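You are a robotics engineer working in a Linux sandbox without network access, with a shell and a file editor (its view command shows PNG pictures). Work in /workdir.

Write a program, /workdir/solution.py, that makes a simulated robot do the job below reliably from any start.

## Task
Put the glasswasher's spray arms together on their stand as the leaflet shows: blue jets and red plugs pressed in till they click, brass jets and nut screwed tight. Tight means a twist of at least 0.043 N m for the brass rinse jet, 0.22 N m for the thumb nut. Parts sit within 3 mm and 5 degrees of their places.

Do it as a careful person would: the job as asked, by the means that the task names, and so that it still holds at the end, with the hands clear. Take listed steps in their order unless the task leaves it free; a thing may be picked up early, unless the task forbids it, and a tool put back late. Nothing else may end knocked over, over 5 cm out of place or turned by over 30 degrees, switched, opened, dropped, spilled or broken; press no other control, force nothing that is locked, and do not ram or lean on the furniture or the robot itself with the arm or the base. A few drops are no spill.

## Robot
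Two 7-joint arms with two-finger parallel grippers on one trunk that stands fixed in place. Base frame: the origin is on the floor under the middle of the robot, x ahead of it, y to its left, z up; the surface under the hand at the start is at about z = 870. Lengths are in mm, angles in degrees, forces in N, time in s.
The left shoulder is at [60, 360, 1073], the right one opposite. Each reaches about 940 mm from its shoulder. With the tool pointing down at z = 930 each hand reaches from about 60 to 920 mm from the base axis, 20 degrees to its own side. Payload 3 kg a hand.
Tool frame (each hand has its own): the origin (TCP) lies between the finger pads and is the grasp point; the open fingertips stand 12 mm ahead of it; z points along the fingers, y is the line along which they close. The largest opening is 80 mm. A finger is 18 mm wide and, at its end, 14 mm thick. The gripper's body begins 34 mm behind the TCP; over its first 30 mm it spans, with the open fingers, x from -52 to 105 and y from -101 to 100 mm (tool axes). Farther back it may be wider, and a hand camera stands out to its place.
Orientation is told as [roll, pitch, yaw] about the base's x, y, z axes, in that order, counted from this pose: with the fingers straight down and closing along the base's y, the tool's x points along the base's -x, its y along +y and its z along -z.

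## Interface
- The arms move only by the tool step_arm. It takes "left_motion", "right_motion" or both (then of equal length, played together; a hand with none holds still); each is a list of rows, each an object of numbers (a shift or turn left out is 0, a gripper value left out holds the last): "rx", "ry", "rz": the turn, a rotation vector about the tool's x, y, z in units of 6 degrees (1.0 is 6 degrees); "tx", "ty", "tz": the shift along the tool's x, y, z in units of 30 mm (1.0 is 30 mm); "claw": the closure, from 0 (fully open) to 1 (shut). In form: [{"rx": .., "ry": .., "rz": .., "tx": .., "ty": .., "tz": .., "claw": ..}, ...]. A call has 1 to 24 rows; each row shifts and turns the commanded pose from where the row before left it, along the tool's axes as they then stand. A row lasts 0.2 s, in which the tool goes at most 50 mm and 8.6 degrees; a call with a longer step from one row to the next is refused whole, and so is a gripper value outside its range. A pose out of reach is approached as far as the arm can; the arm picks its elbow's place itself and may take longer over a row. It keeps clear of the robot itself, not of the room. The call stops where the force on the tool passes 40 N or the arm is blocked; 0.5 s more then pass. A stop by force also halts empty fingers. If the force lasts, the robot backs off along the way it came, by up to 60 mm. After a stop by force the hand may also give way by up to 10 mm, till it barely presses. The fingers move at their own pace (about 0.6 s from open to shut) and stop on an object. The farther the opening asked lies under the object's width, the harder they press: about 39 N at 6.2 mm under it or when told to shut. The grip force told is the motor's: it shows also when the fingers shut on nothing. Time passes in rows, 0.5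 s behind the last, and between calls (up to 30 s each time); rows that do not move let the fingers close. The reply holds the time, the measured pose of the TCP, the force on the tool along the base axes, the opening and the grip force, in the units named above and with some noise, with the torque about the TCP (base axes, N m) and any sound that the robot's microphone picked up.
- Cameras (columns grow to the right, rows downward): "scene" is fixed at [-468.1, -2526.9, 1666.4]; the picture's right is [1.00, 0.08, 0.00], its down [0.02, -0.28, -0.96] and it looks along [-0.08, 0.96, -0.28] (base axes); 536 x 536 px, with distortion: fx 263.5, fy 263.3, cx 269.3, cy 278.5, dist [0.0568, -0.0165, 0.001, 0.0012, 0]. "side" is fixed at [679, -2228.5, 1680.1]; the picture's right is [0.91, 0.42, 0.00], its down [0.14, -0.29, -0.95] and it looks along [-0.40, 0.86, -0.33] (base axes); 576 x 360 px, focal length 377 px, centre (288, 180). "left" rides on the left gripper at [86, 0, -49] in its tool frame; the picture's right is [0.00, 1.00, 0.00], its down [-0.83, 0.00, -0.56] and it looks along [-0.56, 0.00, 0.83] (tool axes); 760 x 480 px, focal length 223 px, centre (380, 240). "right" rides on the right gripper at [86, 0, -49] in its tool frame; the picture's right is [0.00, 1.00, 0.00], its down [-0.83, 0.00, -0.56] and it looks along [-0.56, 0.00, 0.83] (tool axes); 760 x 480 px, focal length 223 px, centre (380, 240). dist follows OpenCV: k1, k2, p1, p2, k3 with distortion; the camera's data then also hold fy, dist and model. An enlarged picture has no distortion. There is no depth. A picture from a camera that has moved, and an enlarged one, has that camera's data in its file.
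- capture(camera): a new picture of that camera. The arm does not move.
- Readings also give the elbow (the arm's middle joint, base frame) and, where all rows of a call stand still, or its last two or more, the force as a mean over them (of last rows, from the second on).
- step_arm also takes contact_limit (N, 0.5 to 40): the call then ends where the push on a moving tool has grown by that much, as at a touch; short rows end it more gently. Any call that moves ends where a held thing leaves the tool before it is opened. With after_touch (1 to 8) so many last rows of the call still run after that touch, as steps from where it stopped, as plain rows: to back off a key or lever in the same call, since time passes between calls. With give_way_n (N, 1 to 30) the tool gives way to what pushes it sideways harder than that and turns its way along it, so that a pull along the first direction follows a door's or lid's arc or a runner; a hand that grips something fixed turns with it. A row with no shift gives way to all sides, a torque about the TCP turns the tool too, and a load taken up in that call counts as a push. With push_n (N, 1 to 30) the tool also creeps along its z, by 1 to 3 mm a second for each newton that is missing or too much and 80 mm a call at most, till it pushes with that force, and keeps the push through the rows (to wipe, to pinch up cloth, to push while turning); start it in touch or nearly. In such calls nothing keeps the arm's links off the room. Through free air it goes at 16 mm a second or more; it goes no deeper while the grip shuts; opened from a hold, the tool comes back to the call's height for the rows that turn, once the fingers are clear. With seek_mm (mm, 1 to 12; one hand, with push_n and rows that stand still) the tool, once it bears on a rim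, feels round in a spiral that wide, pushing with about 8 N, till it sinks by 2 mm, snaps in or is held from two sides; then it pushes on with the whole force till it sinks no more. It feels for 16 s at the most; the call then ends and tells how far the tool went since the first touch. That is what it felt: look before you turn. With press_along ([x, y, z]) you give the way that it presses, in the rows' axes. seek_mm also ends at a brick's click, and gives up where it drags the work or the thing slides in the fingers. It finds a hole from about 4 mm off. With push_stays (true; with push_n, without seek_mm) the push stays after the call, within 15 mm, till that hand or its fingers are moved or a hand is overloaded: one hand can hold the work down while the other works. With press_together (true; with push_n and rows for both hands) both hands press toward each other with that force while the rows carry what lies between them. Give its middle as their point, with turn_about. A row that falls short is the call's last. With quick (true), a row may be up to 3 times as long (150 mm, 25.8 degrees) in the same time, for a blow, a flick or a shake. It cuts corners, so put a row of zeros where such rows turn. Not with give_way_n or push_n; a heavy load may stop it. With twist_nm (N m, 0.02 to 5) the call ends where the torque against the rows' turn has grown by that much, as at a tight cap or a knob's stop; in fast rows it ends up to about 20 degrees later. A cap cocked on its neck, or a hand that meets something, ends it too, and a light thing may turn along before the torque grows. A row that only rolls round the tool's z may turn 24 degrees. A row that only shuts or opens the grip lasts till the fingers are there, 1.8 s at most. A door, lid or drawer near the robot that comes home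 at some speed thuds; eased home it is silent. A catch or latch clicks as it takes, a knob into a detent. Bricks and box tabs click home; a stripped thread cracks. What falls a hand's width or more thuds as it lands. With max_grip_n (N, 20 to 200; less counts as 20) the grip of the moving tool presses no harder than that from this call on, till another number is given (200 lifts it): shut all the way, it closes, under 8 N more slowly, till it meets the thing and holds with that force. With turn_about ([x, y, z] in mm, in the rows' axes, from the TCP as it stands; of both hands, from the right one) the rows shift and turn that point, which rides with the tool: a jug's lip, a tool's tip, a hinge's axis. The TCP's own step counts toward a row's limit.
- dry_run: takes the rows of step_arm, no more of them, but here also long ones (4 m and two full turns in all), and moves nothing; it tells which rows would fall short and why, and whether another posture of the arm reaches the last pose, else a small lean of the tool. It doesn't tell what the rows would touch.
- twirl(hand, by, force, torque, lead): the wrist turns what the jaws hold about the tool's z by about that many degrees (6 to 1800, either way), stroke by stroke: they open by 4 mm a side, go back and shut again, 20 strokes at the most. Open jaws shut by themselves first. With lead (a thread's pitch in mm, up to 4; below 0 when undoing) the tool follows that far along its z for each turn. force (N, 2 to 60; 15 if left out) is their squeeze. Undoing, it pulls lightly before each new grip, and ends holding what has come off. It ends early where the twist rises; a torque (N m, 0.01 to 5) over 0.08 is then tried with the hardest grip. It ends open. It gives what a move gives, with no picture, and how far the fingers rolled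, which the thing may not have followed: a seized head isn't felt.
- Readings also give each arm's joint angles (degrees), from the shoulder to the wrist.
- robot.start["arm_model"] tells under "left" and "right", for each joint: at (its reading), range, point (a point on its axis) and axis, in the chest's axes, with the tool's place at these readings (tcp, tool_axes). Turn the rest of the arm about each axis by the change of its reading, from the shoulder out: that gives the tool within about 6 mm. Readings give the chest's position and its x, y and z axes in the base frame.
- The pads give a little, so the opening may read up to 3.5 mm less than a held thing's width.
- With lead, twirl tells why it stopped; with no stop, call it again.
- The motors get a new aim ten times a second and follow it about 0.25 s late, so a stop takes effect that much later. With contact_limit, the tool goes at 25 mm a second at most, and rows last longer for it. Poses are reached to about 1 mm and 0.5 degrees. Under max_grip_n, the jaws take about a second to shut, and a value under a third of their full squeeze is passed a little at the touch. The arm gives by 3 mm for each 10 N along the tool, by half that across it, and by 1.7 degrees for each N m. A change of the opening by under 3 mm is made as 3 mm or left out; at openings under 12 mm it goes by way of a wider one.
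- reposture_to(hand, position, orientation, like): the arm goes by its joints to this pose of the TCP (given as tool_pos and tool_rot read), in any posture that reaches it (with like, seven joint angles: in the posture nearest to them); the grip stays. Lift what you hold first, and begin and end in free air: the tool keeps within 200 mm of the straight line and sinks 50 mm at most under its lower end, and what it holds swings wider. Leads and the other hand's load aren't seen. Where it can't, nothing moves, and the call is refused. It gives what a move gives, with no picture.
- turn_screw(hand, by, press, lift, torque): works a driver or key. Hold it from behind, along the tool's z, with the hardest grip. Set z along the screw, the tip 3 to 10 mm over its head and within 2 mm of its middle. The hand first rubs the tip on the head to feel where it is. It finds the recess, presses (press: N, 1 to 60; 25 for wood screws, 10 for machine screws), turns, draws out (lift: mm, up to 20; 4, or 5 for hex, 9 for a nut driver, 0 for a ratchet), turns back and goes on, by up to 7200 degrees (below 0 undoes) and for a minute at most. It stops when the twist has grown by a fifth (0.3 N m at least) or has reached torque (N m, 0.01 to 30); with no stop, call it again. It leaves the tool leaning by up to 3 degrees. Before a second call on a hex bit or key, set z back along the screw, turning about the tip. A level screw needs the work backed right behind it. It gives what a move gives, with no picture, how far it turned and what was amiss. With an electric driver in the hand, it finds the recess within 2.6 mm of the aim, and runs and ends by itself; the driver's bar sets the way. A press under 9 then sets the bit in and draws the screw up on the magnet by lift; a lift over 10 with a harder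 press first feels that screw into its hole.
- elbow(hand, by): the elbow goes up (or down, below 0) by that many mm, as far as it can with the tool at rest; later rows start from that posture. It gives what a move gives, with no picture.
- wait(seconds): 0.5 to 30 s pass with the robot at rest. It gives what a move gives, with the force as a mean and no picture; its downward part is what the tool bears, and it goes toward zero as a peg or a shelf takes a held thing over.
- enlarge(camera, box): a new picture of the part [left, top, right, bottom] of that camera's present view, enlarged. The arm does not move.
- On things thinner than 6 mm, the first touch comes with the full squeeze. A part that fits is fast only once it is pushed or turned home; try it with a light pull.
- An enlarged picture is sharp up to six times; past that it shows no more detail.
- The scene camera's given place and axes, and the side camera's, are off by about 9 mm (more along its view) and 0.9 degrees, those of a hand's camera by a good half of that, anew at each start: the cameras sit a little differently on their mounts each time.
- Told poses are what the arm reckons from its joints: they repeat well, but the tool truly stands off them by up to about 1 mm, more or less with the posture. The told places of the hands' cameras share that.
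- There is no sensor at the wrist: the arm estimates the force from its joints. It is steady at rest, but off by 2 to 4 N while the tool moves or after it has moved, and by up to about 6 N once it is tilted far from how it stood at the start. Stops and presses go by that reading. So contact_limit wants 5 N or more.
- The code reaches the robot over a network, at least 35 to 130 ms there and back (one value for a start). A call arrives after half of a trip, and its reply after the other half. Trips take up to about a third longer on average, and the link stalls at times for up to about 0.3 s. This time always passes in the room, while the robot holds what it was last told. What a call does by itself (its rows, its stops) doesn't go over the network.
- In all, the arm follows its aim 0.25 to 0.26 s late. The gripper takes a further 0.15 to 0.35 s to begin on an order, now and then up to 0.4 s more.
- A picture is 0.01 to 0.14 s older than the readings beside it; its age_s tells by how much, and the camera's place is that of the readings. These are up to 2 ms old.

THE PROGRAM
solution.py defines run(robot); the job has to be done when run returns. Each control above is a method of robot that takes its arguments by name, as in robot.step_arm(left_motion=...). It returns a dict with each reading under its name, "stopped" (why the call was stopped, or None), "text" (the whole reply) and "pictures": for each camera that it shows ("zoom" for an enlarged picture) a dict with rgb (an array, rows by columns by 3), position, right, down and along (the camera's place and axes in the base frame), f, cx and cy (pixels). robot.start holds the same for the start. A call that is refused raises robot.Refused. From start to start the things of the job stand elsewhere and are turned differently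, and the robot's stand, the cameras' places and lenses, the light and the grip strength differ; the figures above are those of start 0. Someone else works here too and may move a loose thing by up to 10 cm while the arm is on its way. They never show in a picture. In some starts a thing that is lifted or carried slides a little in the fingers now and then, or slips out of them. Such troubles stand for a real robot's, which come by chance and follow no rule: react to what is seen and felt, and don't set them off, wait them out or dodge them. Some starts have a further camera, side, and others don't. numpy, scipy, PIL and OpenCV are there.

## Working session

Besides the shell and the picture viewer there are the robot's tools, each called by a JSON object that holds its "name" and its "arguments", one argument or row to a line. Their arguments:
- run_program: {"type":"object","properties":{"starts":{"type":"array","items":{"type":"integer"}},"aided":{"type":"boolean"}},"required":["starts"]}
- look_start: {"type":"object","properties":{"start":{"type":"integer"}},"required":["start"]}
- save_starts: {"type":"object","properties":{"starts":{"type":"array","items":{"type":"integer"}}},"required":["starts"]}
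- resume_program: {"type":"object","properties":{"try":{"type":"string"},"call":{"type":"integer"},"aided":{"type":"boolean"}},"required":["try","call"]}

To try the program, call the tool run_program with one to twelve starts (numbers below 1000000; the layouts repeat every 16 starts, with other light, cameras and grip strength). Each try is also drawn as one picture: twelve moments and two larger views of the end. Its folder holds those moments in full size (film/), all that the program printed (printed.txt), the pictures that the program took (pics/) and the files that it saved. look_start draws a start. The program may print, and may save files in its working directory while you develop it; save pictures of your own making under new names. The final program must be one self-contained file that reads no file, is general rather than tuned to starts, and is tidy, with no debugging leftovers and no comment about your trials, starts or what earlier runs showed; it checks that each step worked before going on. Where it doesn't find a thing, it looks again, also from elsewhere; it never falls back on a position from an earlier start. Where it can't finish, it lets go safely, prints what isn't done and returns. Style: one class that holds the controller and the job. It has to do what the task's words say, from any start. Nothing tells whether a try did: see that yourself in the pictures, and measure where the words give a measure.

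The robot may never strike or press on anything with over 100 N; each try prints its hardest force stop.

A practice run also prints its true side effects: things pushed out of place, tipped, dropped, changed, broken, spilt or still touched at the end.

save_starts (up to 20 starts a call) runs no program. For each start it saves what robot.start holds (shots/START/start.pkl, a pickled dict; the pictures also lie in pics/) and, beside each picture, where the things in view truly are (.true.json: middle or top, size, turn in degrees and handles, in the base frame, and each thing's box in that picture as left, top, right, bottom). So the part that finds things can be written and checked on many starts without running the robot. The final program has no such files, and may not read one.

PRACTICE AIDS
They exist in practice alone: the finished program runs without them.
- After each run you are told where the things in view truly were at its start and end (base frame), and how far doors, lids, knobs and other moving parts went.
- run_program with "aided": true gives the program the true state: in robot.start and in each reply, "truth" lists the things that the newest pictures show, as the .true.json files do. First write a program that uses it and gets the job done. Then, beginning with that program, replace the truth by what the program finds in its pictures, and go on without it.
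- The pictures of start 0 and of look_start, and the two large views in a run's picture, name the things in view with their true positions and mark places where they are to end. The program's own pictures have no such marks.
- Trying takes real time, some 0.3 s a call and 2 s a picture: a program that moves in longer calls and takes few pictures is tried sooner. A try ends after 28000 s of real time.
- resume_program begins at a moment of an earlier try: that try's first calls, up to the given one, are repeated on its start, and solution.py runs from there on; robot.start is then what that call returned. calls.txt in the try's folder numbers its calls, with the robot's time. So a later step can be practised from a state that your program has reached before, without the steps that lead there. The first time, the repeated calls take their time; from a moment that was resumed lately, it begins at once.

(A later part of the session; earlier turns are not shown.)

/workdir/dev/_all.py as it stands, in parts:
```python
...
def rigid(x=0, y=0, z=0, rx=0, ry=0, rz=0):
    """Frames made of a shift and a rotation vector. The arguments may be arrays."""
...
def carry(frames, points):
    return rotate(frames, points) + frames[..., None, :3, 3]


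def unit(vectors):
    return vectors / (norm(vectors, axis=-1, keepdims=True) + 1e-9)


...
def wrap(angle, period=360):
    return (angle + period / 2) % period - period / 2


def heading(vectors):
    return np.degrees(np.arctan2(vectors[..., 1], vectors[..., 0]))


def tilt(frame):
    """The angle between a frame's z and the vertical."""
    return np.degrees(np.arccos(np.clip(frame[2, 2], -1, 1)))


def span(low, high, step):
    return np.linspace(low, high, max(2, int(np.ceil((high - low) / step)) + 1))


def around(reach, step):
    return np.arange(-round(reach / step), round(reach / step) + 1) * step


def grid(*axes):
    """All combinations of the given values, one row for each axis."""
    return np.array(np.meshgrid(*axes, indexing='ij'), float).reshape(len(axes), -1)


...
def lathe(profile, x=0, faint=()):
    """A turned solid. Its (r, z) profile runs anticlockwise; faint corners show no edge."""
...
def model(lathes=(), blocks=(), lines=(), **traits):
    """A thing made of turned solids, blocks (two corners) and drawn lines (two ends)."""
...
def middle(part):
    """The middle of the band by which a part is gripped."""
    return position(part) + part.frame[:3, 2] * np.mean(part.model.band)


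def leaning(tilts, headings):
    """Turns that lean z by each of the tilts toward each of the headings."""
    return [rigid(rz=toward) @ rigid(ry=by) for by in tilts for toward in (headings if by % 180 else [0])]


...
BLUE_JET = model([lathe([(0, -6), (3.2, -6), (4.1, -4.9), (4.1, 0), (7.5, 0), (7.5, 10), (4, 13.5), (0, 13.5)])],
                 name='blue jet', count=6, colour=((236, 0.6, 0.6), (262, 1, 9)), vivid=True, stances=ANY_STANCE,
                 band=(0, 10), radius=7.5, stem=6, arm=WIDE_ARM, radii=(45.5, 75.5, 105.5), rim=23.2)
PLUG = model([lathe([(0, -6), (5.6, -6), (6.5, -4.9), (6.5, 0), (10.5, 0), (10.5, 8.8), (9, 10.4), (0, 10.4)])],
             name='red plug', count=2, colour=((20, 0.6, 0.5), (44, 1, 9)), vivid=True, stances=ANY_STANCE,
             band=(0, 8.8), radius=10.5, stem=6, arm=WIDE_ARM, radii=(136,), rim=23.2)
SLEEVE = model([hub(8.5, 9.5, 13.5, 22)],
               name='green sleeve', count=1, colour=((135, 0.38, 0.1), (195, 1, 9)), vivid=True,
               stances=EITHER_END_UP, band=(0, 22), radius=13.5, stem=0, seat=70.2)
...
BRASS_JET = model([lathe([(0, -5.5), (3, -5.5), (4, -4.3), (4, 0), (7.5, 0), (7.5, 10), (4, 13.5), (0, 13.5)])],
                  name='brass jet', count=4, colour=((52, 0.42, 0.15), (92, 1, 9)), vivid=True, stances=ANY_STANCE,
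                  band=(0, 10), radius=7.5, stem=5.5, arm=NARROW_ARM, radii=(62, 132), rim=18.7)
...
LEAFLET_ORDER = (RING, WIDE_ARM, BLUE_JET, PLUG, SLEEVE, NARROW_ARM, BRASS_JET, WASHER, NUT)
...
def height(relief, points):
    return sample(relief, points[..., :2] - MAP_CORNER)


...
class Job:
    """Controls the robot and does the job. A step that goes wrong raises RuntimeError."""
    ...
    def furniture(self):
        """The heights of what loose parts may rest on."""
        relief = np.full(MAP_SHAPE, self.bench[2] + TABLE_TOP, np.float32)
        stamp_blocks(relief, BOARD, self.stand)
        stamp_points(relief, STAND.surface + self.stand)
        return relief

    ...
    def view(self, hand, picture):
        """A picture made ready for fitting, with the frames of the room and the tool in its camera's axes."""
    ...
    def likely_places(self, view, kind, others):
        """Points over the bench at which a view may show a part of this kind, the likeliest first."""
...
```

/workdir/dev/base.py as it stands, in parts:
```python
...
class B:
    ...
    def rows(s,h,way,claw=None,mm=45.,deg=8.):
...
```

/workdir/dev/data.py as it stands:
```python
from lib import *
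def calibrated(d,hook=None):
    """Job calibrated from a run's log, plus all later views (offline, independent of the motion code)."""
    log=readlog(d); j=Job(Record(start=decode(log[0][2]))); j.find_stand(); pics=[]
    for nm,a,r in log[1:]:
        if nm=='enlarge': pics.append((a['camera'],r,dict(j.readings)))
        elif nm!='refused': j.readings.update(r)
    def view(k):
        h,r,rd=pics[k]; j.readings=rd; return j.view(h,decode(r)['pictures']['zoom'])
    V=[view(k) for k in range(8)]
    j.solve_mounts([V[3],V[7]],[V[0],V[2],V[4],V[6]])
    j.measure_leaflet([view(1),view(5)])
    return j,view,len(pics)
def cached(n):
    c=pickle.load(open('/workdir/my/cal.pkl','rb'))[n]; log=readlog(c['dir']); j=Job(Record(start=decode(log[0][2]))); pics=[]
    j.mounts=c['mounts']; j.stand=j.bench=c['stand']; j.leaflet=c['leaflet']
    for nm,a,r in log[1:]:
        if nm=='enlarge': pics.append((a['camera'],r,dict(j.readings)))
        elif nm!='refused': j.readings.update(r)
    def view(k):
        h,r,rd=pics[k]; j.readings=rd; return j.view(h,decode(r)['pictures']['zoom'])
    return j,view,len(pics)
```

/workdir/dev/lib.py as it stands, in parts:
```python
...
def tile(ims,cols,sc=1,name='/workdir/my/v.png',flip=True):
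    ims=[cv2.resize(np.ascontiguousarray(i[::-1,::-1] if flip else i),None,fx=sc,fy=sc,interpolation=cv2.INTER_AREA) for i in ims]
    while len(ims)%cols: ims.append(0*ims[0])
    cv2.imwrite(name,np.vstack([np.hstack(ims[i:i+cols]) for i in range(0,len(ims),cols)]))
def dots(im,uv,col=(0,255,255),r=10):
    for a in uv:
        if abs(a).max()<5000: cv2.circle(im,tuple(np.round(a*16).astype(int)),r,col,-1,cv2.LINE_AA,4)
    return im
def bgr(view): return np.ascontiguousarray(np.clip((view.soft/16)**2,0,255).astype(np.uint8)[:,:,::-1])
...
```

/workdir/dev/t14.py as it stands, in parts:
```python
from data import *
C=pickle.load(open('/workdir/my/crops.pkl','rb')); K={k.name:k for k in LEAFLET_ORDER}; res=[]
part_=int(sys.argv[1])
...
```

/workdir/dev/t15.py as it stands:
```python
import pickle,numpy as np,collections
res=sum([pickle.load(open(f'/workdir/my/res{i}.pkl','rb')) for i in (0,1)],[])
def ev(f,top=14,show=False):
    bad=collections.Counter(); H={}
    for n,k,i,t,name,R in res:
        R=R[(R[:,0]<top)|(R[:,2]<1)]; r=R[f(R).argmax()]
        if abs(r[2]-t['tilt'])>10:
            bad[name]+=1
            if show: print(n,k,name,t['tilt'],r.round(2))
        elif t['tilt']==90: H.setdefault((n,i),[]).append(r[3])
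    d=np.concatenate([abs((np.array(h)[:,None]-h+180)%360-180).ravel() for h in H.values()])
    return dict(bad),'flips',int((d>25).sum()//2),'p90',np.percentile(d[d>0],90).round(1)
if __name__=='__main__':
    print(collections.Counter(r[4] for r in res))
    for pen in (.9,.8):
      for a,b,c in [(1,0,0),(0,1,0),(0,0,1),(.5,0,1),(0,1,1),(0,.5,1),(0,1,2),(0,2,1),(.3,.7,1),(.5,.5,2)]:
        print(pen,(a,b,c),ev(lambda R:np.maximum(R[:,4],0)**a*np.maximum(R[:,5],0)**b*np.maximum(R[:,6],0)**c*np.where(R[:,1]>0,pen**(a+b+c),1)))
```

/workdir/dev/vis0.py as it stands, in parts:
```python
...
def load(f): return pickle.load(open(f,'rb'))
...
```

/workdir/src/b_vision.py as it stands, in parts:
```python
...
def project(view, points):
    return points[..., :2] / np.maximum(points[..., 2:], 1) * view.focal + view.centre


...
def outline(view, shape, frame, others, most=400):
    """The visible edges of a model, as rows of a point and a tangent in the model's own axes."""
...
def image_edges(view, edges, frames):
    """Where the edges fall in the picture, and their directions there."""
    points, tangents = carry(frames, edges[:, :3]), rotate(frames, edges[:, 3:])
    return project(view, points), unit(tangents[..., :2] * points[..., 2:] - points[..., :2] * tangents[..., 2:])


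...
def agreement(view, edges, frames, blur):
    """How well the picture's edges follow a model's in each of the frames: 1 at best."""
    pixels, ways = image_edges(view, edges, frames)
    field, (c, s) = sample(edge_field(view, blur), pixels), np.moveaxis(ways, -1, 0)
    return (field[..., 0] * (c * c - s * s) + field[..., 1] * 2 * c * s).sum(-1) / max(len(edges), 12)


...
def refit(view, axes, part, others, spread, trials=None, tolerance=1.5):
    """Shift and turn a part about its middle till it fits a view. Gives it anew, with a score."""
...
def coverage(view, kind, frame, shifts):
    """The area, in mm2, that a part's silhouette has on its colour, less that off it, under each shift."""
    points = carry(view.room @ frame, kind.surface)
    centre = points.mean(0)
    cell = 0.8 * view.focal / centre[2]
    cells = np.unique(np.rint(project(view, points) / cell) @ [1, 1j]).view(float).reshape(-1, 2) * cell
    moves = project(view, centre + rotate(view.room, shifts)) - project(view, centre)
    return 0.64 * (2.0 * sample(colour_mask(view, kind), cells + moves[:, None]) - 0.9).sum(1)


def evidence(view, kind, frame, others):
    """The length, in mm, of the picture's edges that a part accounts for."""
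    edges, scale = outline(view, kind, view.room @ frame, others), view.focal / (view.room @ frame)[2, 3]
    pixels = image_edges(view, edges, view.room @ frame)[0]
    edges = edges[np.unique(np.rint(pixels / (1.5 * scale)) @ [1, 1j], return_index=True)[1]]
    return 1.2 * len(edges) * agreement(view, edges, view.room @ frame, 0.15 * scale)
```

```bash
cd /workdir/dev && cat > t16.py <<'EOF'
from t15 import *
import cv2,sys
sys.argv=sys.argv[:1]
from data import *
C={(c[0],c[1],c[2]):c for c in pickle.load(open('/workdir/my/crops.pkl','rb'))}; ims=[]
f=lambda R:np.maximum(R[:,5],0)*np.maximum(R[:,6],0)*np.where(R[:,1]>0,.8,1)
for n,k,i,t,name,R in res:
    r=R[f(R).argmax()]
    if abs(r[2]-t['tilt'])>10:
        ok=R[abs(R[:,2]-t['tilt'])<10]; g=ok[f(ok).argmax()] if len(ok) else r*0
        v=C[n,k,i][5]; v.soft=v.soft.astype(np.float32)
        p=carry(v.room,np.array([t['centre']],float)); c=project(v,p)[0]; kk=52/(20*v.focal/p[0,2]); M=np.array([[-kk,0,52+kk*c[0]],[0,-kk,52+kk*c[1]]])
        im=np.clip(cv2.warpAffine(bgr(v),M,(104,104),flags=cv2.INTER_CUBIC)*1.5,0,255).astype(np.uint8); im=np.vstack([im,np.zeros((40,104,3),np.uint8)])
        for y,s in ((10,f'{n}/{k} T{t["tilt"]}'),(116,f't{r[2]:.0f} e{r[5]:.0f} c{r[6]:.0f} #{r[0]:.0f}'),(132,f't{g[2]:.0f} e{g[5]:.0f} c{g[6]:.0f} #{g[0]:.0f}')): cv2.putText(im,s,(1,y),0,.33,(255,255,255),1)
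        ims.append(im)
tile(ims,17,1,flip=False)
EOF
python t16.py
```

```text
(no output)
```

View /workdir/my/v.png

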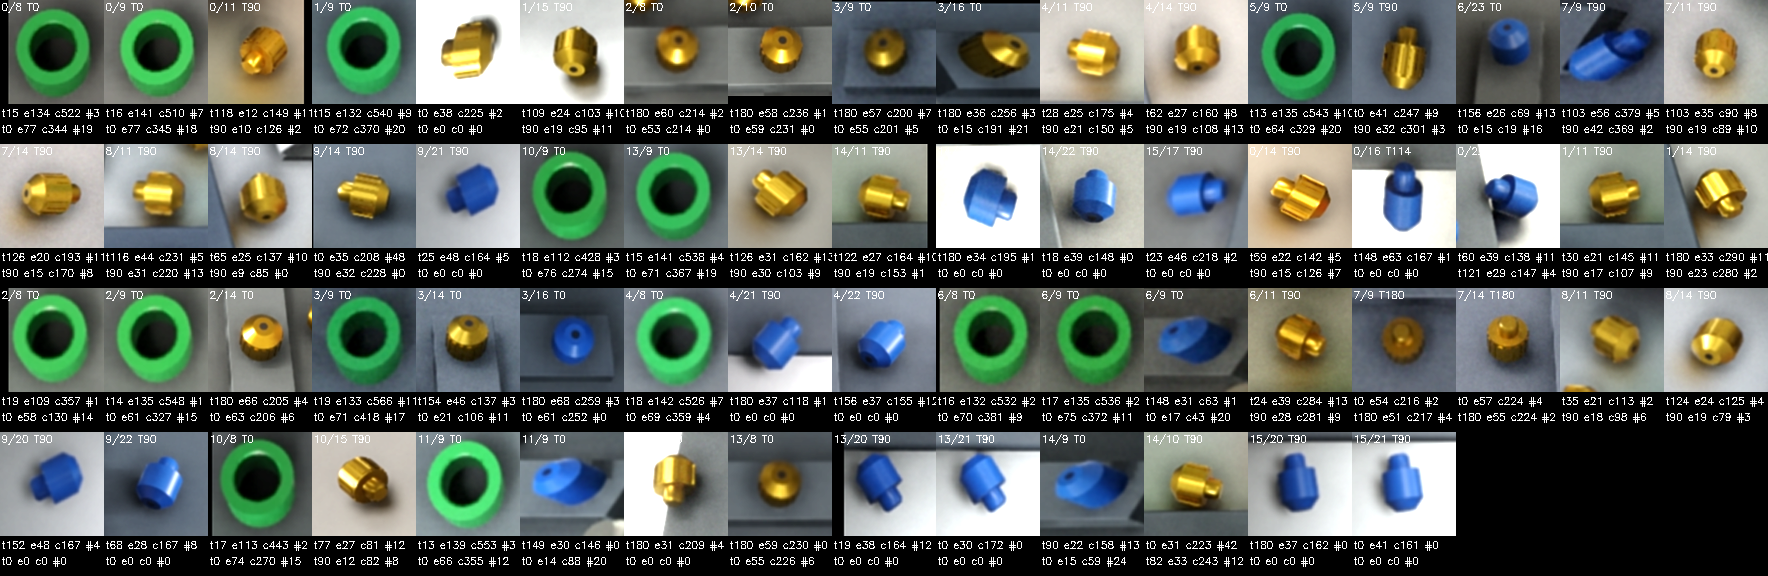

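```bash
cd /workdir/dev && cat > t14.py <<'EOF'
from data import *
C=pickle.load(open('/workdir/my/crops.pkl','rb')); K={k.name:k for k in LEAFLET_ORDER}; res=[]
part_=int(sys.argv[1])
j=Job.__new__(Job); last=None
FAM={k.name:[leaning((0,),[0]),leaning((180,),[0]),leaning((90,),range(0,360,15)),leaning((25,65,115,155),range(0,360,40))] for k in (BLUE_JET,BRASS_JET,PLUG)}
FAM[SLEEVE.name]=[leaning((0,),[0]),leaning((90,),range(0,180,15)),leaning((22,),range(0,360,45))]
HEAD={}
for k,prof in ((BLUE_JET,[(0,0),(7.5,0),(7.5,10),(4,13.5),(0,13.5)]),(BRASS_JET,[(0,0),(7.5,0),(7.5,10),(4,13.5),(0,13.5)]),(PLUG,[(0,0),(10.5,0),(10.5,8.8),(9,10.4),(0,10.4)])):
    HEAD[k.name]=Record(**{**vars(k),**vars(model([lathe(prof)]))})
for n,k,i,t,name,v,S in C[part_::2]:
    kind=K[name]; v.soft=v.soft.astype(np.float32); v.hsv=v.hsv.astype(np.float32); j.bench=j.stand=S
    if last!=n: ground=cv2.erode(j.furniture(),np.ones((3,3))); last=n
    m=cv2.inRange(v.hsv,*kind.colour)
    if kind is BLUE_JET: m|=cv2.inRange(np.dstack([v.hsv[...,0],v.hsv[...,1]*v.hsv[...,2],v.hsv[...,2]]),(236,1.05,0),(262,9,9))
    v.masks[kind.colour]=np.pad(m[1:-1,1:-1]>0,1)
    pl=j.likely_places(v,kind,[])
    if not pl: print('none',n,k,name); continue
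    point=min(pl,key=lambda p:norm(p[:2]-t['centre'][:2])); eye=inv(v.room)[:3,3]
    ray=unit(point-eye); line=point+span(-40,25,.5)[:,None]*ray; point=line[np.argmax(line[:,2]-height(ground,line)<max(7,np.mean(kind.band)))]
    hs=height(ground,point+np.c_[grid(*[around(kind.radius+4,2)]*2).T,np.zeros(len(around(kind.radius+4,2))**2)]); uneven=np.ptp(hs); level=height(ground,point)-S[2]
    reach=.6*kind.radius; shifts=grid(around(reach,1.5),around(reach,1.5),[0]).T; rows=[]
    for fi,fam in enumerate(FAM[name]):
        shape=HEAD.get(name,kind) if fi==0 else kind
        frames=rigid(*point)@np.array(fam)@rigid(z=-np.mean(kind.band))
        rough=np.array([coverage(v,shape,f,shifts) for f in frames])
        for rank,index in enumerate(np.argsort(-rough.max(1))[:6]):
            part=Record(kind=kind,model=shape,frame=rigid(*shifts[rough[index].argmax()])@frames[index],fitted=False)
            askew=abs(wrap(tilt(part.frame),90))>1
            part=refit(v,v.room,part,[],(3,3,4)+((15,15,15) if askew else (.05,.05,15)))
            rows.append([rank,askew,tilt(part.frame),heading(part.frame[:3,2]),part.score,evidence(v,shape,part.frame,[]),coverage(v,shape,part.frame,np.zeros((1,3)))[0],rough[index].max(),uneven,level])
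    res.append((n,k,i,t,name,np.array(rows,float))); v.fields.clear(); v.soft=v.hsv=None
pickle.dump(res,open(f'/workdir/my/res{part_}.pkl','wb'))
EOF
cat > t15.py <<'EOF'
import pickle,numpy as np,collections
res=sum([pickle.load(open(f'/workdir/my/res{i}.pkl','rb')) for i in (0,1)],[])
def prior(R,name,pa=.7,pu=.6,pi=.8):
    p=np.where(R[:,1]>0,np.where(R[:,8]>3,pa+.1,pa),1.)
    if 'sleeve' not in name:
        p=p*np.where(R[:,2]<1,np.where(R[:,9]>5,1.2,pu),1)*np.where(R[:,2]>179,pi,1)
    return p
def ev(f,top=14,show=False):
    bad=collections.Counter(); H={}
    for n,k,i,t,name,R in res:
        R=R[(R[:,0]<top)]; r=R[f(R,name).argmax()]
        if abs(r[2]-t['tilt'])>10:
            bad[name]+=1
            if show: print(n,k,name,t['tilt'],r.round(2))
        elif t['tilt']==90: H.setdefault((n,i),[]).append(r[3])
    d=np.concatenate([abs((np.array(h)[:,None]-h+180)%360-180).ravel() for h in H.values()])
    return dict(bad),'flips',int((d>25).sum()//2),'p90',float(np.percentile(d[d>0],90).round(1))
if __name__=='__main__':
    for top in (6,3):
     for pa in (.75,.6):
      for a,b,c in [(1,0,0),(0,1,0),(0,0,1),(0,1,1),(0,.5,1),(.5,.5,1),(1,0,1)]:
        print(top,pa,(a,b,c),ev(lambda R,name:np.maximum(R[:,4],0)**a*np.maximum(R[:,5],0)**b*np.maximum(R[:,6],0)**c*prior(R,name,pa),top))
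EOF
export OMP_NUM_THREADS=1; (python t14.py 0 & python t14.py 1; wait); python t15.py
```

```text
6 0.75 (1, 0, 0) ({'brass jet': 16, 'blue jet': 8}, 'flips', 15, 'p90', 4.4)
6 0.75 (0, 1, 0) ({'brass jet': 7, 'blue jet': 6}, 'flips', 11, 'p90', 3.9)
6 0.75 (0, 0, 1) ({'green sleeve': 4, 'blue jet': 4, 'brass jet': 3}, 'flips', 38, 'p90', 167.5)
6 0.75 (0, 1, 1) ({'brass jet': 11, 'blue jet': 6}, 'flips', 8, 'p90', 3.4)
6 0.75 (0, 0.5, 1) ({'brass jet': 9, 'blue jet': 6}, 'flips', 10, 'p90', 3.5)
6 0.75 (0.5, 0.5, 1) ({'brass jet': 11, 'blue jet': 6}, 'flips', 8, 'p90', 3.1)
6 0.75 (1, 0, 1) ({'brass jet': 12, 'blue jet': 8}, 'flips', 13, 'p90', 3.9)
6 0.6 (1, 0, 0) ({'brass jet': 5, 'blue jet': 5, 'green sleeve': 2}, 'flips', 18, 'p90', 13.4)
6 0.6 (0, 1, 0) ({'blue jet': 6, 'brass jet': 3}, 'flips', 13, 'p90', 4.3)
6 0.6 (0, 0, 1) ({'green sleeve': 4, 'blue jet': 3, 'brass jet': 3}, 'flips', 38, 'p90', 166.7)
6 0.6 (0, 1, 1) ({'brass jet': 6, 'blue jet': 6}, 'flips', 10, 'p90', 3.5)
6 0.6 (0, 0.5, 1) ({'brass jet': 1, 'blue jet': 5, 'green sleeve': 2}, 'flips', 15, 'p90', 4.4)
6 0.6 (0.5, 0.5, 1) ({'brass jet': 6, 'blue jet': 6}, 'flips', 11, 'p90', 3.3)
6 0.6 (1, 0, 1) ({'brass jet': 9, 'blue jet': 6, 'green sleeve': 2}, 'flips', 15, 'p90', 4.1)
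3 0.75 (1, 0, 0) ({'brass jet': 14, 'blue jet': 8}, 'flips', 18, 'p90', 8.9)
3 0.75 (0, 1, 0) ({'brass jet': 11, 'blue jet': 6}, 'flips', 16, 'p90', 4.6)
3 0.75 (0, 0, 1) ({'green sleeve': 4, 'blue jet': 4, 'brass jet': 3}, 'flips', 35, 'p90', 162.3)
3 0.75 (0, 1, 1) ({'brass jet': 14, 'blue jet': 7}, 'flips', 12, 'p90', 3.5)
3 0.75 (0, 0.5, 1) ({'brass jet': 7, 'blue jet': 7}, 'flips', 17, 'p90', 4.0)
3 0.75 (0.5, 0.5, 1) ({'brass jet': 13, 'blue jet': 7}, 'flips', 13, 'p90', 3.5)
3 0.75 (1, 0, 1) ({'brass jet': 13, 'blue jet': 8}, 'flips', 17, 'p90', 5.1)
3 0.6 (1, 0, 0) ({'brass jet': 6, 'blue jet': 5, 'green sleeve': 2}, 'flips', 23, 'p90', 95.7)
3 0.6 (0, 1, 0) ({'brass jet': 9, 'blue jet': 6}, 'flips', 16, 'p90', 4.6)
3 0.6 (0, 0, 1) ({'green sleeve': 4, 'blue jet': 3, 'brass jet': 3}, 'flips', 35, 'p90', 160.8)
3 0.6 (0, 1, 1) ({'brass jet': 10, 'blue jet': 6}, 'flips', 17, 'p90', 4.6)
3 0.6 (0, 0.5, 1) ({'brass jet': 5, 'blue jet': 5, 'green sleeve': 2}, 'flips', 19, 'p90', 8.9)
3 0.6 (0.5, 0.5, 1) ({'brass jet': 8, 'blue jet': 6}, 'flips', 19, 'p90', 8.9)
3 0.6 (1, 0, 1) ({'brass jet': 8, 'blue jet': 6, 'green sleeve': 2}, 'flips', 19, 'p90', 13.4)
```

```bash
cd /workdir/dev && cat > t16.py <<'EOF'
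from t15 import *
import cv2,sys
from data import *
C={(c[0],c[1],c[2]):c for c in pickle.load(open('/workdir/my/crops.pkl','rb'))}; ims=[]
f=lambda R,name:np.maximum(R[:,5],0)*np.maximum(R[:,6],0)*prior(R,name,.6); H={}
for n,k,i,t,name,R in res:
    r=R[f(R,name).argmax()]
    if t['tilt']==90 and abs(r[2]-90)<10: H.setdefault((n,i),[]).append(r[3])
for n,k,i,t,name,R in res:
    r=R[f(R,name).argmax()]; h=np.array(H.get((n,i),[0])); flip=t['tilt']==90 and (abs(wrap(h-r[3]))>25).mean()>=.5
    if abs(r[2]-t['tilt'])>10 or flip:
        ok=R[abs(R[:,2]-t['tilt'])<10]; g=ok[f(ok,name).argmax()] if len(ok) else r*0
        v=C[n,k,i][5]; v.soft=v.soft.astype(np.float32)
        p=carry(v.room,np.array([t['centre']],float)); c=project(v,p)[0]; kk=52/(20*v.focal/p[0,2]); M=np.array([[-kk,0,52+kk*c[0]],[0,-kk,52+kk*c[1]]])
        im=np.clip(cv2.warpAffine(bgr(v),M,(104,104),flags=cv2.INTER_CUBIC)*1.5,0,255).astype(np.uint8); im=np.vstack([im,np.zeros((40,104,3),np.uint8)])
        a=project(v,carry(v.room,np.array([t['centre']])+15*leaning([r[2]],[r[3]])[0][:3,2]))[0]; cv2.line(im,(52,52),tuple(map(int,M@np.r_[a,1])),(0,0,255),1)
        for y,s in ((10,f'{n}/{k} T{t["tilt"]}'),(116,f't{r[2]:.0f} e{r[5]:.0f} c{r[6]:.0f} #{r[0]:.0f}'),(132,f't{g[2]:.0f} e{g[5]:.0f} c{g[6]:.0f} #{g[0]:.0f}')): cv2.putText(im,s,(1,y),0,.33,(255,255,255),1)
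        ims.append(im)
tile(ims,14,1.25,flip=False)
EOF
python t16.py
```

```text
(no output)
```

View /workdir/my/v.png

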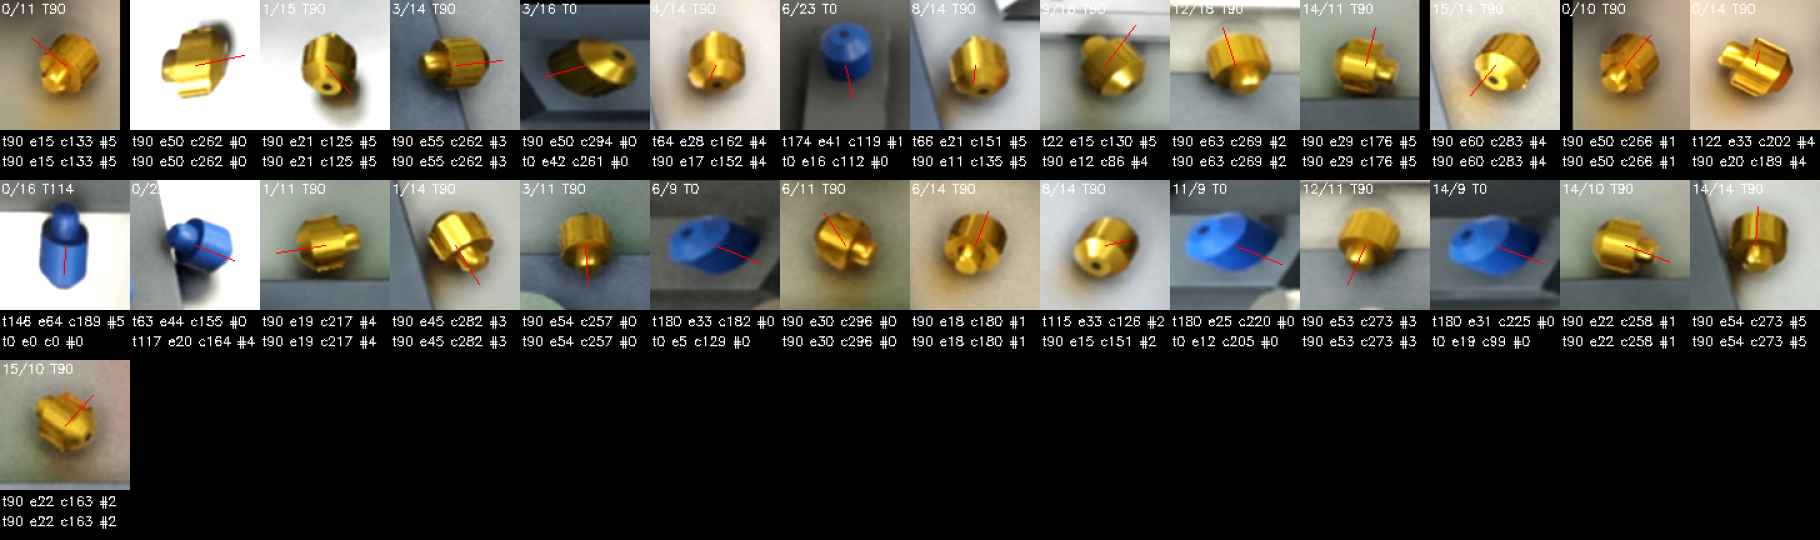

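```bash
cd /workdir/dev && python - <<'EOF'
s=open('t14.py').read()
s=s.replace("""        rough=np.array([coverage(v,shape,f,shifts) for f in frames])
""","""        sc=v.focal/carry(v.room,point[None])[0,2]; SH=rigid(*shifts.T)
        def rgh(f):
            e=outline(v,shape,v.room@f,[],90); return np.maximum(coverage(v,shape,f,shifts),0)*(.1+agreement(v,e,v.room@SH@f,.8*sc))
        rough=np.array([rgh(f) for f in frames])
""").replace("m=cv2.inRange(v.hsv,*kind.colour)","m=cv2.inRange(v.hsv,*(kind.colour if kind is not BRASS_JET else ((52,.55,.15),(92,1,9))))")
open('t14.py','w').write(s)
EOF
export OMP_NUM_THREADS=1; time (python t14.py 0 & python t14.py 1; wait); python t15.py | grep -v "(1, 0, 0)\|(0, 0, 1)"; python t16.py
```

```text
6 0.75 (0, 1, 0) ({'brass jet': 7, 'blue jet': 7}, 'flips', 17, 'p90', 6.1)
6 0.75 (0, 1, 1) ({'brass jet': 16, 'blue jet': 6}, 'flips', 6, 'p90', 2.9)
6 0.75 (0, 0.5, 1) ({'brass jet': 11, 'blue jet': 6}, 'flips', 12, 'p90', 3.5)
6 0.75 (0.5, 0.5, 1) ({'brass jet': 19, 'blue jet': 6}, 'flips', 5, 'p90', 2.6)
6 0.75 (1, 0, 1) ({'brass jet': 23, 'blue jet': 14}, 'flips', 9, 'p90', 3.4)
6 0.6 (0, 1, 0) ({'blue jet': 7, 'brass jet': 2}, 'flips', 21, 'p90', 61.7)
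6 0.6 (0, 1, 1) ({'brass jet': 7, 'blue jet': 6}, 'flips', 16, 'p90', 4.0)
6 0.6 (0, 0.5, 1) ({'brass jet': 5, 'blue jet': 5, 'green sleeve': 2}, 'flips', 18, 'p90', 5.3)
6 0.6 (0.5, 0.5, 1) ({'brass jet': 7, 'blue jet': 6}, 'flips', 14, 'p90', 4.0)
6 0.6 (1, 0, 1) ({'brass jet': 11, 'blue jet': 7, 'green sleeve': 1}, 'flips', 15, 'p90', 5.0)
3 0.75 (0, 1, 0) ({'brass jet': 9, 'blue jet': 9}, 'flips', 26, 'p90', 83.6)
3 0.75 (0, 1, 1) ({'blue jet': 9, 'brass jet': 15}, 'flips', 15, 'p90', 4.6)
3 0.75 (0, 0.5, 1) ({'blue jet': 9, 'brass jet': 10}, 'flips', 22, 'p90', 78.2)
3 0.75 (0.5, 0.5, 1) ({'blue jet': 8, 'brass jet': 18}, 'flips', 17, 'p90', 4.8)
3 0.75 (1, 0, 1) ({'blue jet': 15, 'brass jet': 22}, 'flips', 22, 'p90', 86.1)
3 0.6 (0, 1, 0) ({'brass jet': 4, 'blue jet': 8}, 'flips', 30, 'p90', 88.1)
3 0.6 (0, 1, 1) ({'blue jet': 8, 'brass jet': 7}, 'flips', 27, 'p90', 82.6)
3 0.6 (0, 0.5, 1) ({'blue jet': 7, 'brass jet': 6, 'green sleeve': 2}, 'flips', 29, 'p90', 93.1)
3 0.6 (0.5, 0.5, 1) ({'blue jet': 8, 'brass jet': 7}, 'flips', 26, 'p90', 82.6)
3 0.6 (1, 0, 1) ({'blue jet': 9, 'brass jet': 12, 'green sleeve': 1}, 'flips', 25, 'p90', 83.8)
real	0m51.481s
user	1m41.491s
sys	0m0.284s
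```

View /workdir/my/v.png

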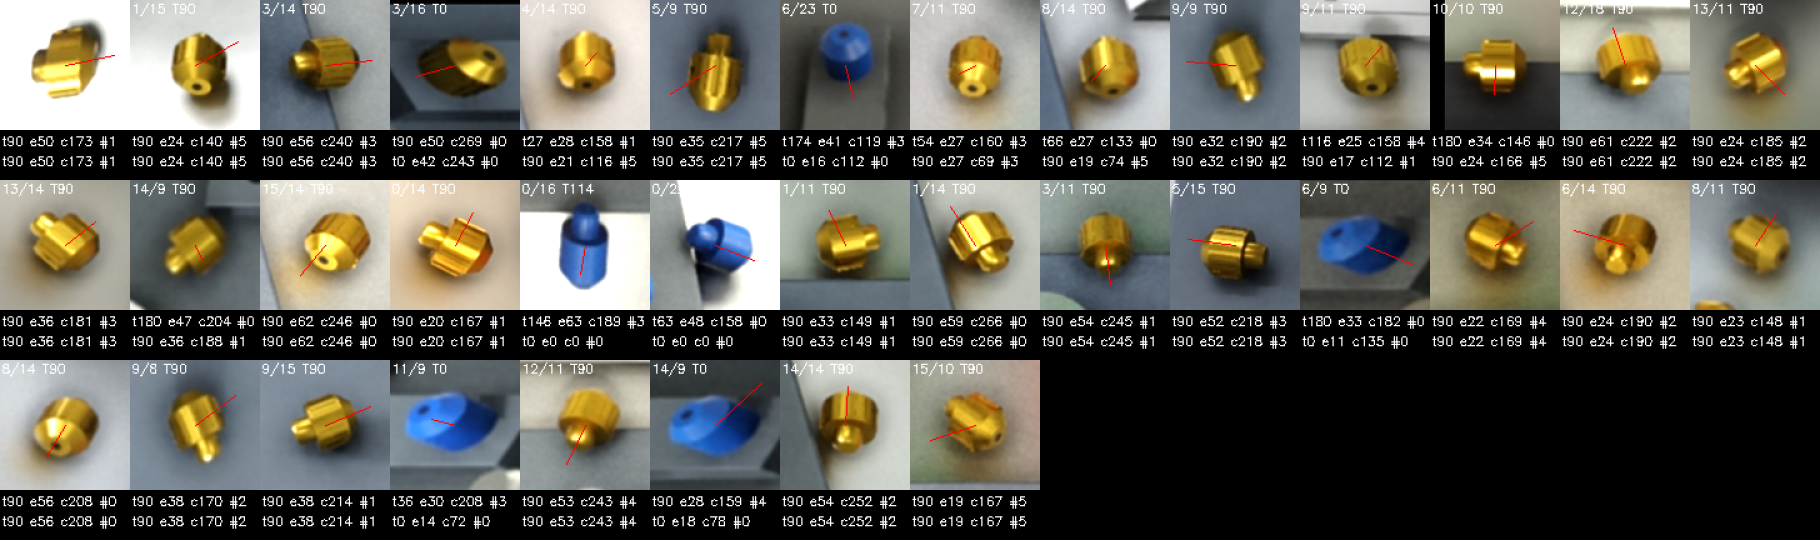

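```bash
cd /workdir/dev && python - <<'EOF'
s=open('t14.py').read()
s=s.replace("np.array([rgh(f) for f in frames])","np.array([coverage(v,shape,f,shifts) for f in frames])").replace("(52,.55,.15)","(52,.47,.15)").replace("np.argsort(-rough.max(1))[:6]","np.argsort(-rough.max(1))").replace("range(0,360,15)","range(0,360,20)").replace("leaning((25,65,115,155),range(0,360,40))","leaning((25,65,115,155),range(0,360,45))")
open('t14.py','w').write(s)
s=open('../src/b_vision.py').read()
s=s.replace("""    centre = points.mean(0)
    cell = 0.8 * view.focal / centre[2]
""","""    centre = points.mean(0)
    points, cell = centre + 0.92 * (points - centre), 0.8 * view.focal / centre[2]
""")
open('../src/b_vision.py','w').write(s)
EOF
sed -i 's/for top in (6,3)/for top in (40,10,6)/' t15.py
export OMP_NUM_THREADS=1; time (python t14.py 0 & python t14.py 1; wait); python t15.py | grep -v "(1, 0, 0)\|(1, 0, 1)"; python t16.py
```

```text
40 0.75 (0, 1, 0) ({'blue jet': 4, 'brass jet': 6}, 'flips', 17, 'p90', 5.1)
40 0.75 (0, 0, 1) ({'green sleeve': 10, 'blue jet': 3, 'brass jet': 3}, 'flips', 21, 'p90', 24.0)
40 0.75 (0, 1, 1) ({'brass jet': 11, 'blue jet': 3}, 'flips', 6, 'p90', 3.4)
40 0.75 (0, 0.5, 1) ({'brass jet': 7, 'blue jet': 3}, 'flips', 7, 'p90', 3.3)
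40 0.75 (0.5, 0.5, 1) ({'brass jet': 14, 'blue jet': 3}, 'flips', 5, 'p90', 2.9)
40 0.6 (0, 1, 0) ({'brass jet': 3, 'blue jet': 3}, 'flips', 17, 'p90', 6.3)
40 0.6 (0, 0, 1) ({'green sleeve': 10, 'blue jet': 3, 'brass jet': 3}, 'flips', 21, 'p90', 24.0)
40 0.6 (0, 1, 1) ({'brass jet': 4, 'blue jet': 3}, 'flips', 11, 'p90', 4.0)
40 0.6 (0, 0.5, 1) ({'brass jet': 1, 'blue jet': 3, 'green sleeve': 2}, 'flips', 13, 'p90', 3.9)
40 0.6 (0.5, 0.5, 1) ({'brass jet': 4, 'blue jet': 3}, 'flips', 9, 'p90', 3.4)
10 0.75 (0, 1, 0) ({'brass jet': 8, 'blue jet': 5}, 'flips', 8, 'p90', 4.1)
10 0.75 (0, 0, 1) ({'green sleeve': 10, 'blue jet': 3, 'brass jet': 3}, 'flips', 19, 'p90', 16.6)
10 0.75 (0, 1, 1) ({'brass jet': 11, 'blue jet': 4}, 'flips', 6, 'p90', 3.3)
10 0.75 (0, 0.5, 1) ({'brass jet': 8, 'blue jet': 4}, 'flips', 7, 'p90', 3.2)
10 0.75 (0.5, 0.5, 1) ({'brass jet': 10, 'blue jet': 4}, 'flips', 7, 'p90', 2.9)
10 0.6 (0, 1, 0) ({'brass jet': 5, 'blue jet': 5}, 'flips', 9, 'p90', 4.4)
10 0.6 (0, 0, 1) ({'green sleeve': 10, 'blue jet': 3, 'brass jet': 3}, 'flips', 19, 'p90', 16.6)
10 0.6 (0, 1, 1) ({'brass jet': 6, 'blue jet': 4}, 'flips', 7, 'p90', 3.7)
10 0.6 (0, 0.5, 1) ({'brass jet': 1, 'blue jet': 4, 'green sleeve': 2}, 'flips', 11, 'p90', 3.9)
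10 0.6 (0.5, 0.5, 1) ({'brass jet': 3, 'blue jet': 4}, 'flips', 10, 'p90', 3.7)
6 0.75 (0, 1, 0) ({'brass jet': 8, 'blue jet': 5}, 'flips', 9, 'p90', 4.1)
6 0.75 (0, 0, 1) ({'green sleeve': 10, 'blue jet': 3, 'brass jet': 3}, 'flips', 18, 'p90', 16.1)
6 0.75 (0, 1, 1) ({'brass jet': 9, 'blue jet': 4}, 'flips', 5, 'p90', 3.4)
6 0.75 (0, 0.5, 1) ({'brass jet': 5, 'blue jet': 4}, 'flips', 8, 'p90', 3.7)
6 0.75 (0.5, 0.5, 1) ({'brass jet': 11, 'blue jet': 4}, 'flips', 4, 'p90', 2.9)
6 0.6 (0, 1, 0) ({'brass jet': 4, 'blue jet': 5}, 'flips', 10, 'p90', 4.4)
6 0.6 (0, 0, 1) ({'green sleeve': 10, 'blue jet': 3, 'brass jet': 3}, 'flips', 18, 'p90', 16.1)
6 0.6 (0, 1, 1) ({'brass jet': 4, 'blue jet': 4}, 'flips', 8, 'p90', 3.9)
6 0.6 (0, 0.5, 1) ({'brass jet': 2, 'blue jet': 4, 'green sleeve': 2}, 'flips', 8, 'p90', 3.9)
6 0.6 (0.5, 0.5, 1) ({'brass jet': 2, 'blue jet': 4}, 'flips', 10, 'p90', 3.7)
real	1m38.449s
user	3m14.959s
sys	0m0.323s
```

View /workdir/my/v.png

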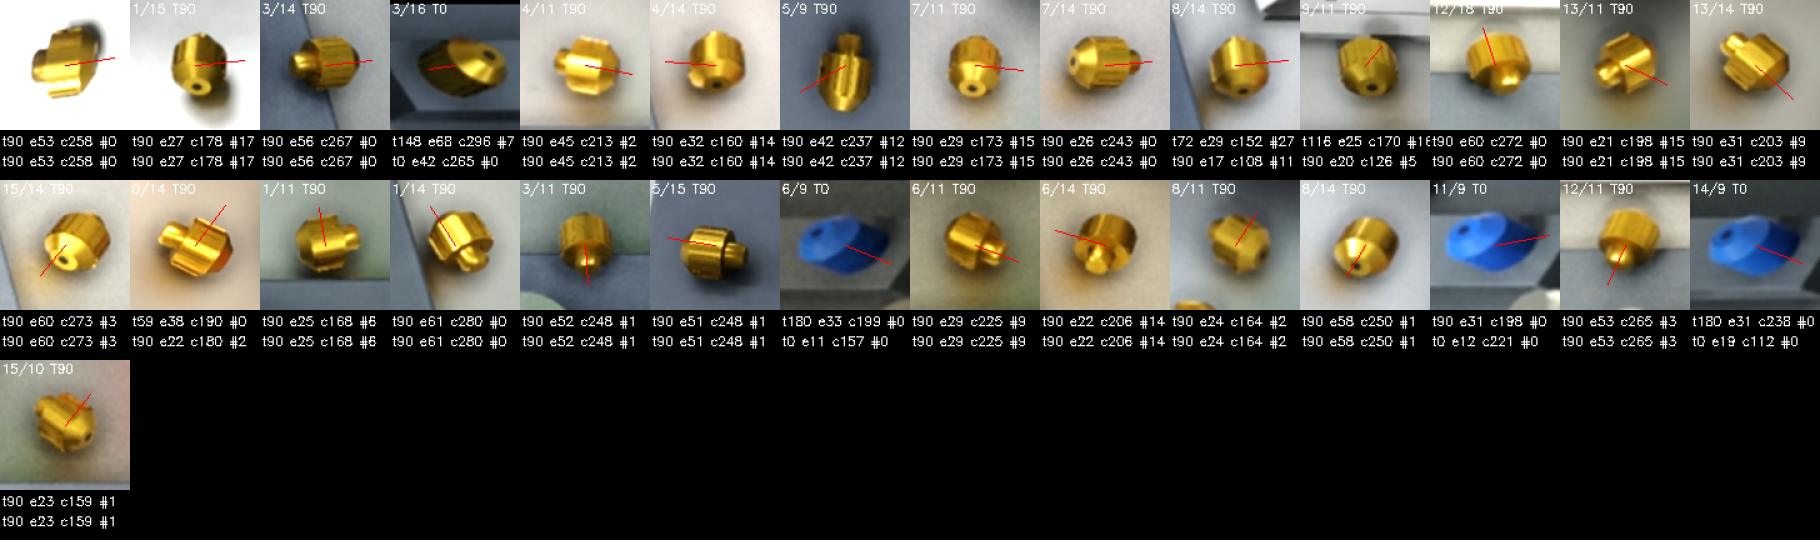

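```bash
cd /workdir/dev && cat > t17.py <<'EOF'
from data import *
C=pickle.load(open('/workdir/my/crops.pkl','rb')); ims=[]
for n,k,i,t,name,v,S in C:
    if name=='brass jet' and (n,k) in((7,14),(13,14),(0,14),(1,11),(15,14),(8,14)) and t['centre'][2]<880:
        v.soft=v.soft.astype(np.float32); v.hsv=v.hsv.astype(np.float32); kind=BRASS_JET; print(n,k,t['size'],t['centre'],t['yaw'])
        p=carry(v.room,np.array([t['centre']],float)); c=project(v,p)[0]; kk=130/(16*v.focal/p[0,2]); M=np.array([[-kk,0,130+kk*c[0]],[0,-kk,130+kk*c[1]]])
        im=np.clip(cv2.warpAffine(bgr(v),M,(260,260),flags=cv2.INTER_CUBIC)*1.3,0,255).astype(np.uint8)
        shifts=grid(around(4,.5),around(4,.5),[0]).T
        F=rigid(*t['centre'])@np.array(leaning([90],range(0,360,10)))@rigid(z=-4); R=np.array([coverage(v,kind,f,shifts) for f in F]); a,b=np.unravel_index(R.argmax(),R.shape)
        f=rigid(*shifts[b])@F[a]; im2=im.copy()
        e=outline(v,kind,v.room@f,[]); dots(im,image_edges(v,e,v.room@f)[0]@M[:,:2].T+M[:,2],(255,0,0),r=14)
        q=refit(v,v.room,Record(kind=kind,model=kind,frame=f),[],(3,3,4,.05,.05,15)); print(middle(q)-t['centre'],evidence(v,kind,f,[]),evidence(v,kind,q.frame,[]))
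        e=outline(v,kind,v.room@q.frame,[]); dots(im2,image_edges(v,e,v.room@q.frame)[0]@M[:,:2].T+M[:,2],(255,0,0),r=14)
        ims.append(np.vstack([im,im2]))
tile(ims,7,1,flip=False)
EOF
python t17.py
```

```text
0 14 [15.0, 15.0, 19.0] [929.0, -193.0, 877.0] -35.0
[ 0.38 -0.87 -0.36] 14.976406836078002 18.30407658725577
1 11 [15.0, 15.0, 19.0] [848.0, -272.0, 877.0] 104.0
[0.61 0.27 0.47] 16.280074544500568 34.65596020586296
7 14 [15.0, 15.0, 19.0] [870.0, -303.0, 877.0] 179.0
[-1.24  0.93  0.49] 46.61037803035622 56.99943351228419
8 14 [15.0, 15.0, 19.0] [900.0, -299.0, 877.0] -97.0
[ 0.56 -1.24 -0.2 ] 16.056834052757804 19.29628781121692
8 14 [15.0, 15.0, 19.0] [935.0, -312.0, 877.0] -127.0
[-0.21 -0.99  0.28] 46.37271214073938 55.13889132926458
13 14 [15.0, 15.0, 19.0] [828.0, -170.0, 877.0] -55.0
[0.35 1.35 0.12] 19.369604445894876 24.29908975511308
15 14 [15.0, 15.0, 19.0] [907.0, -354.0, 877.0] -133.0
[ 4.35  1.52 -0.03] 25.799376238373963 46.03832575583905
```

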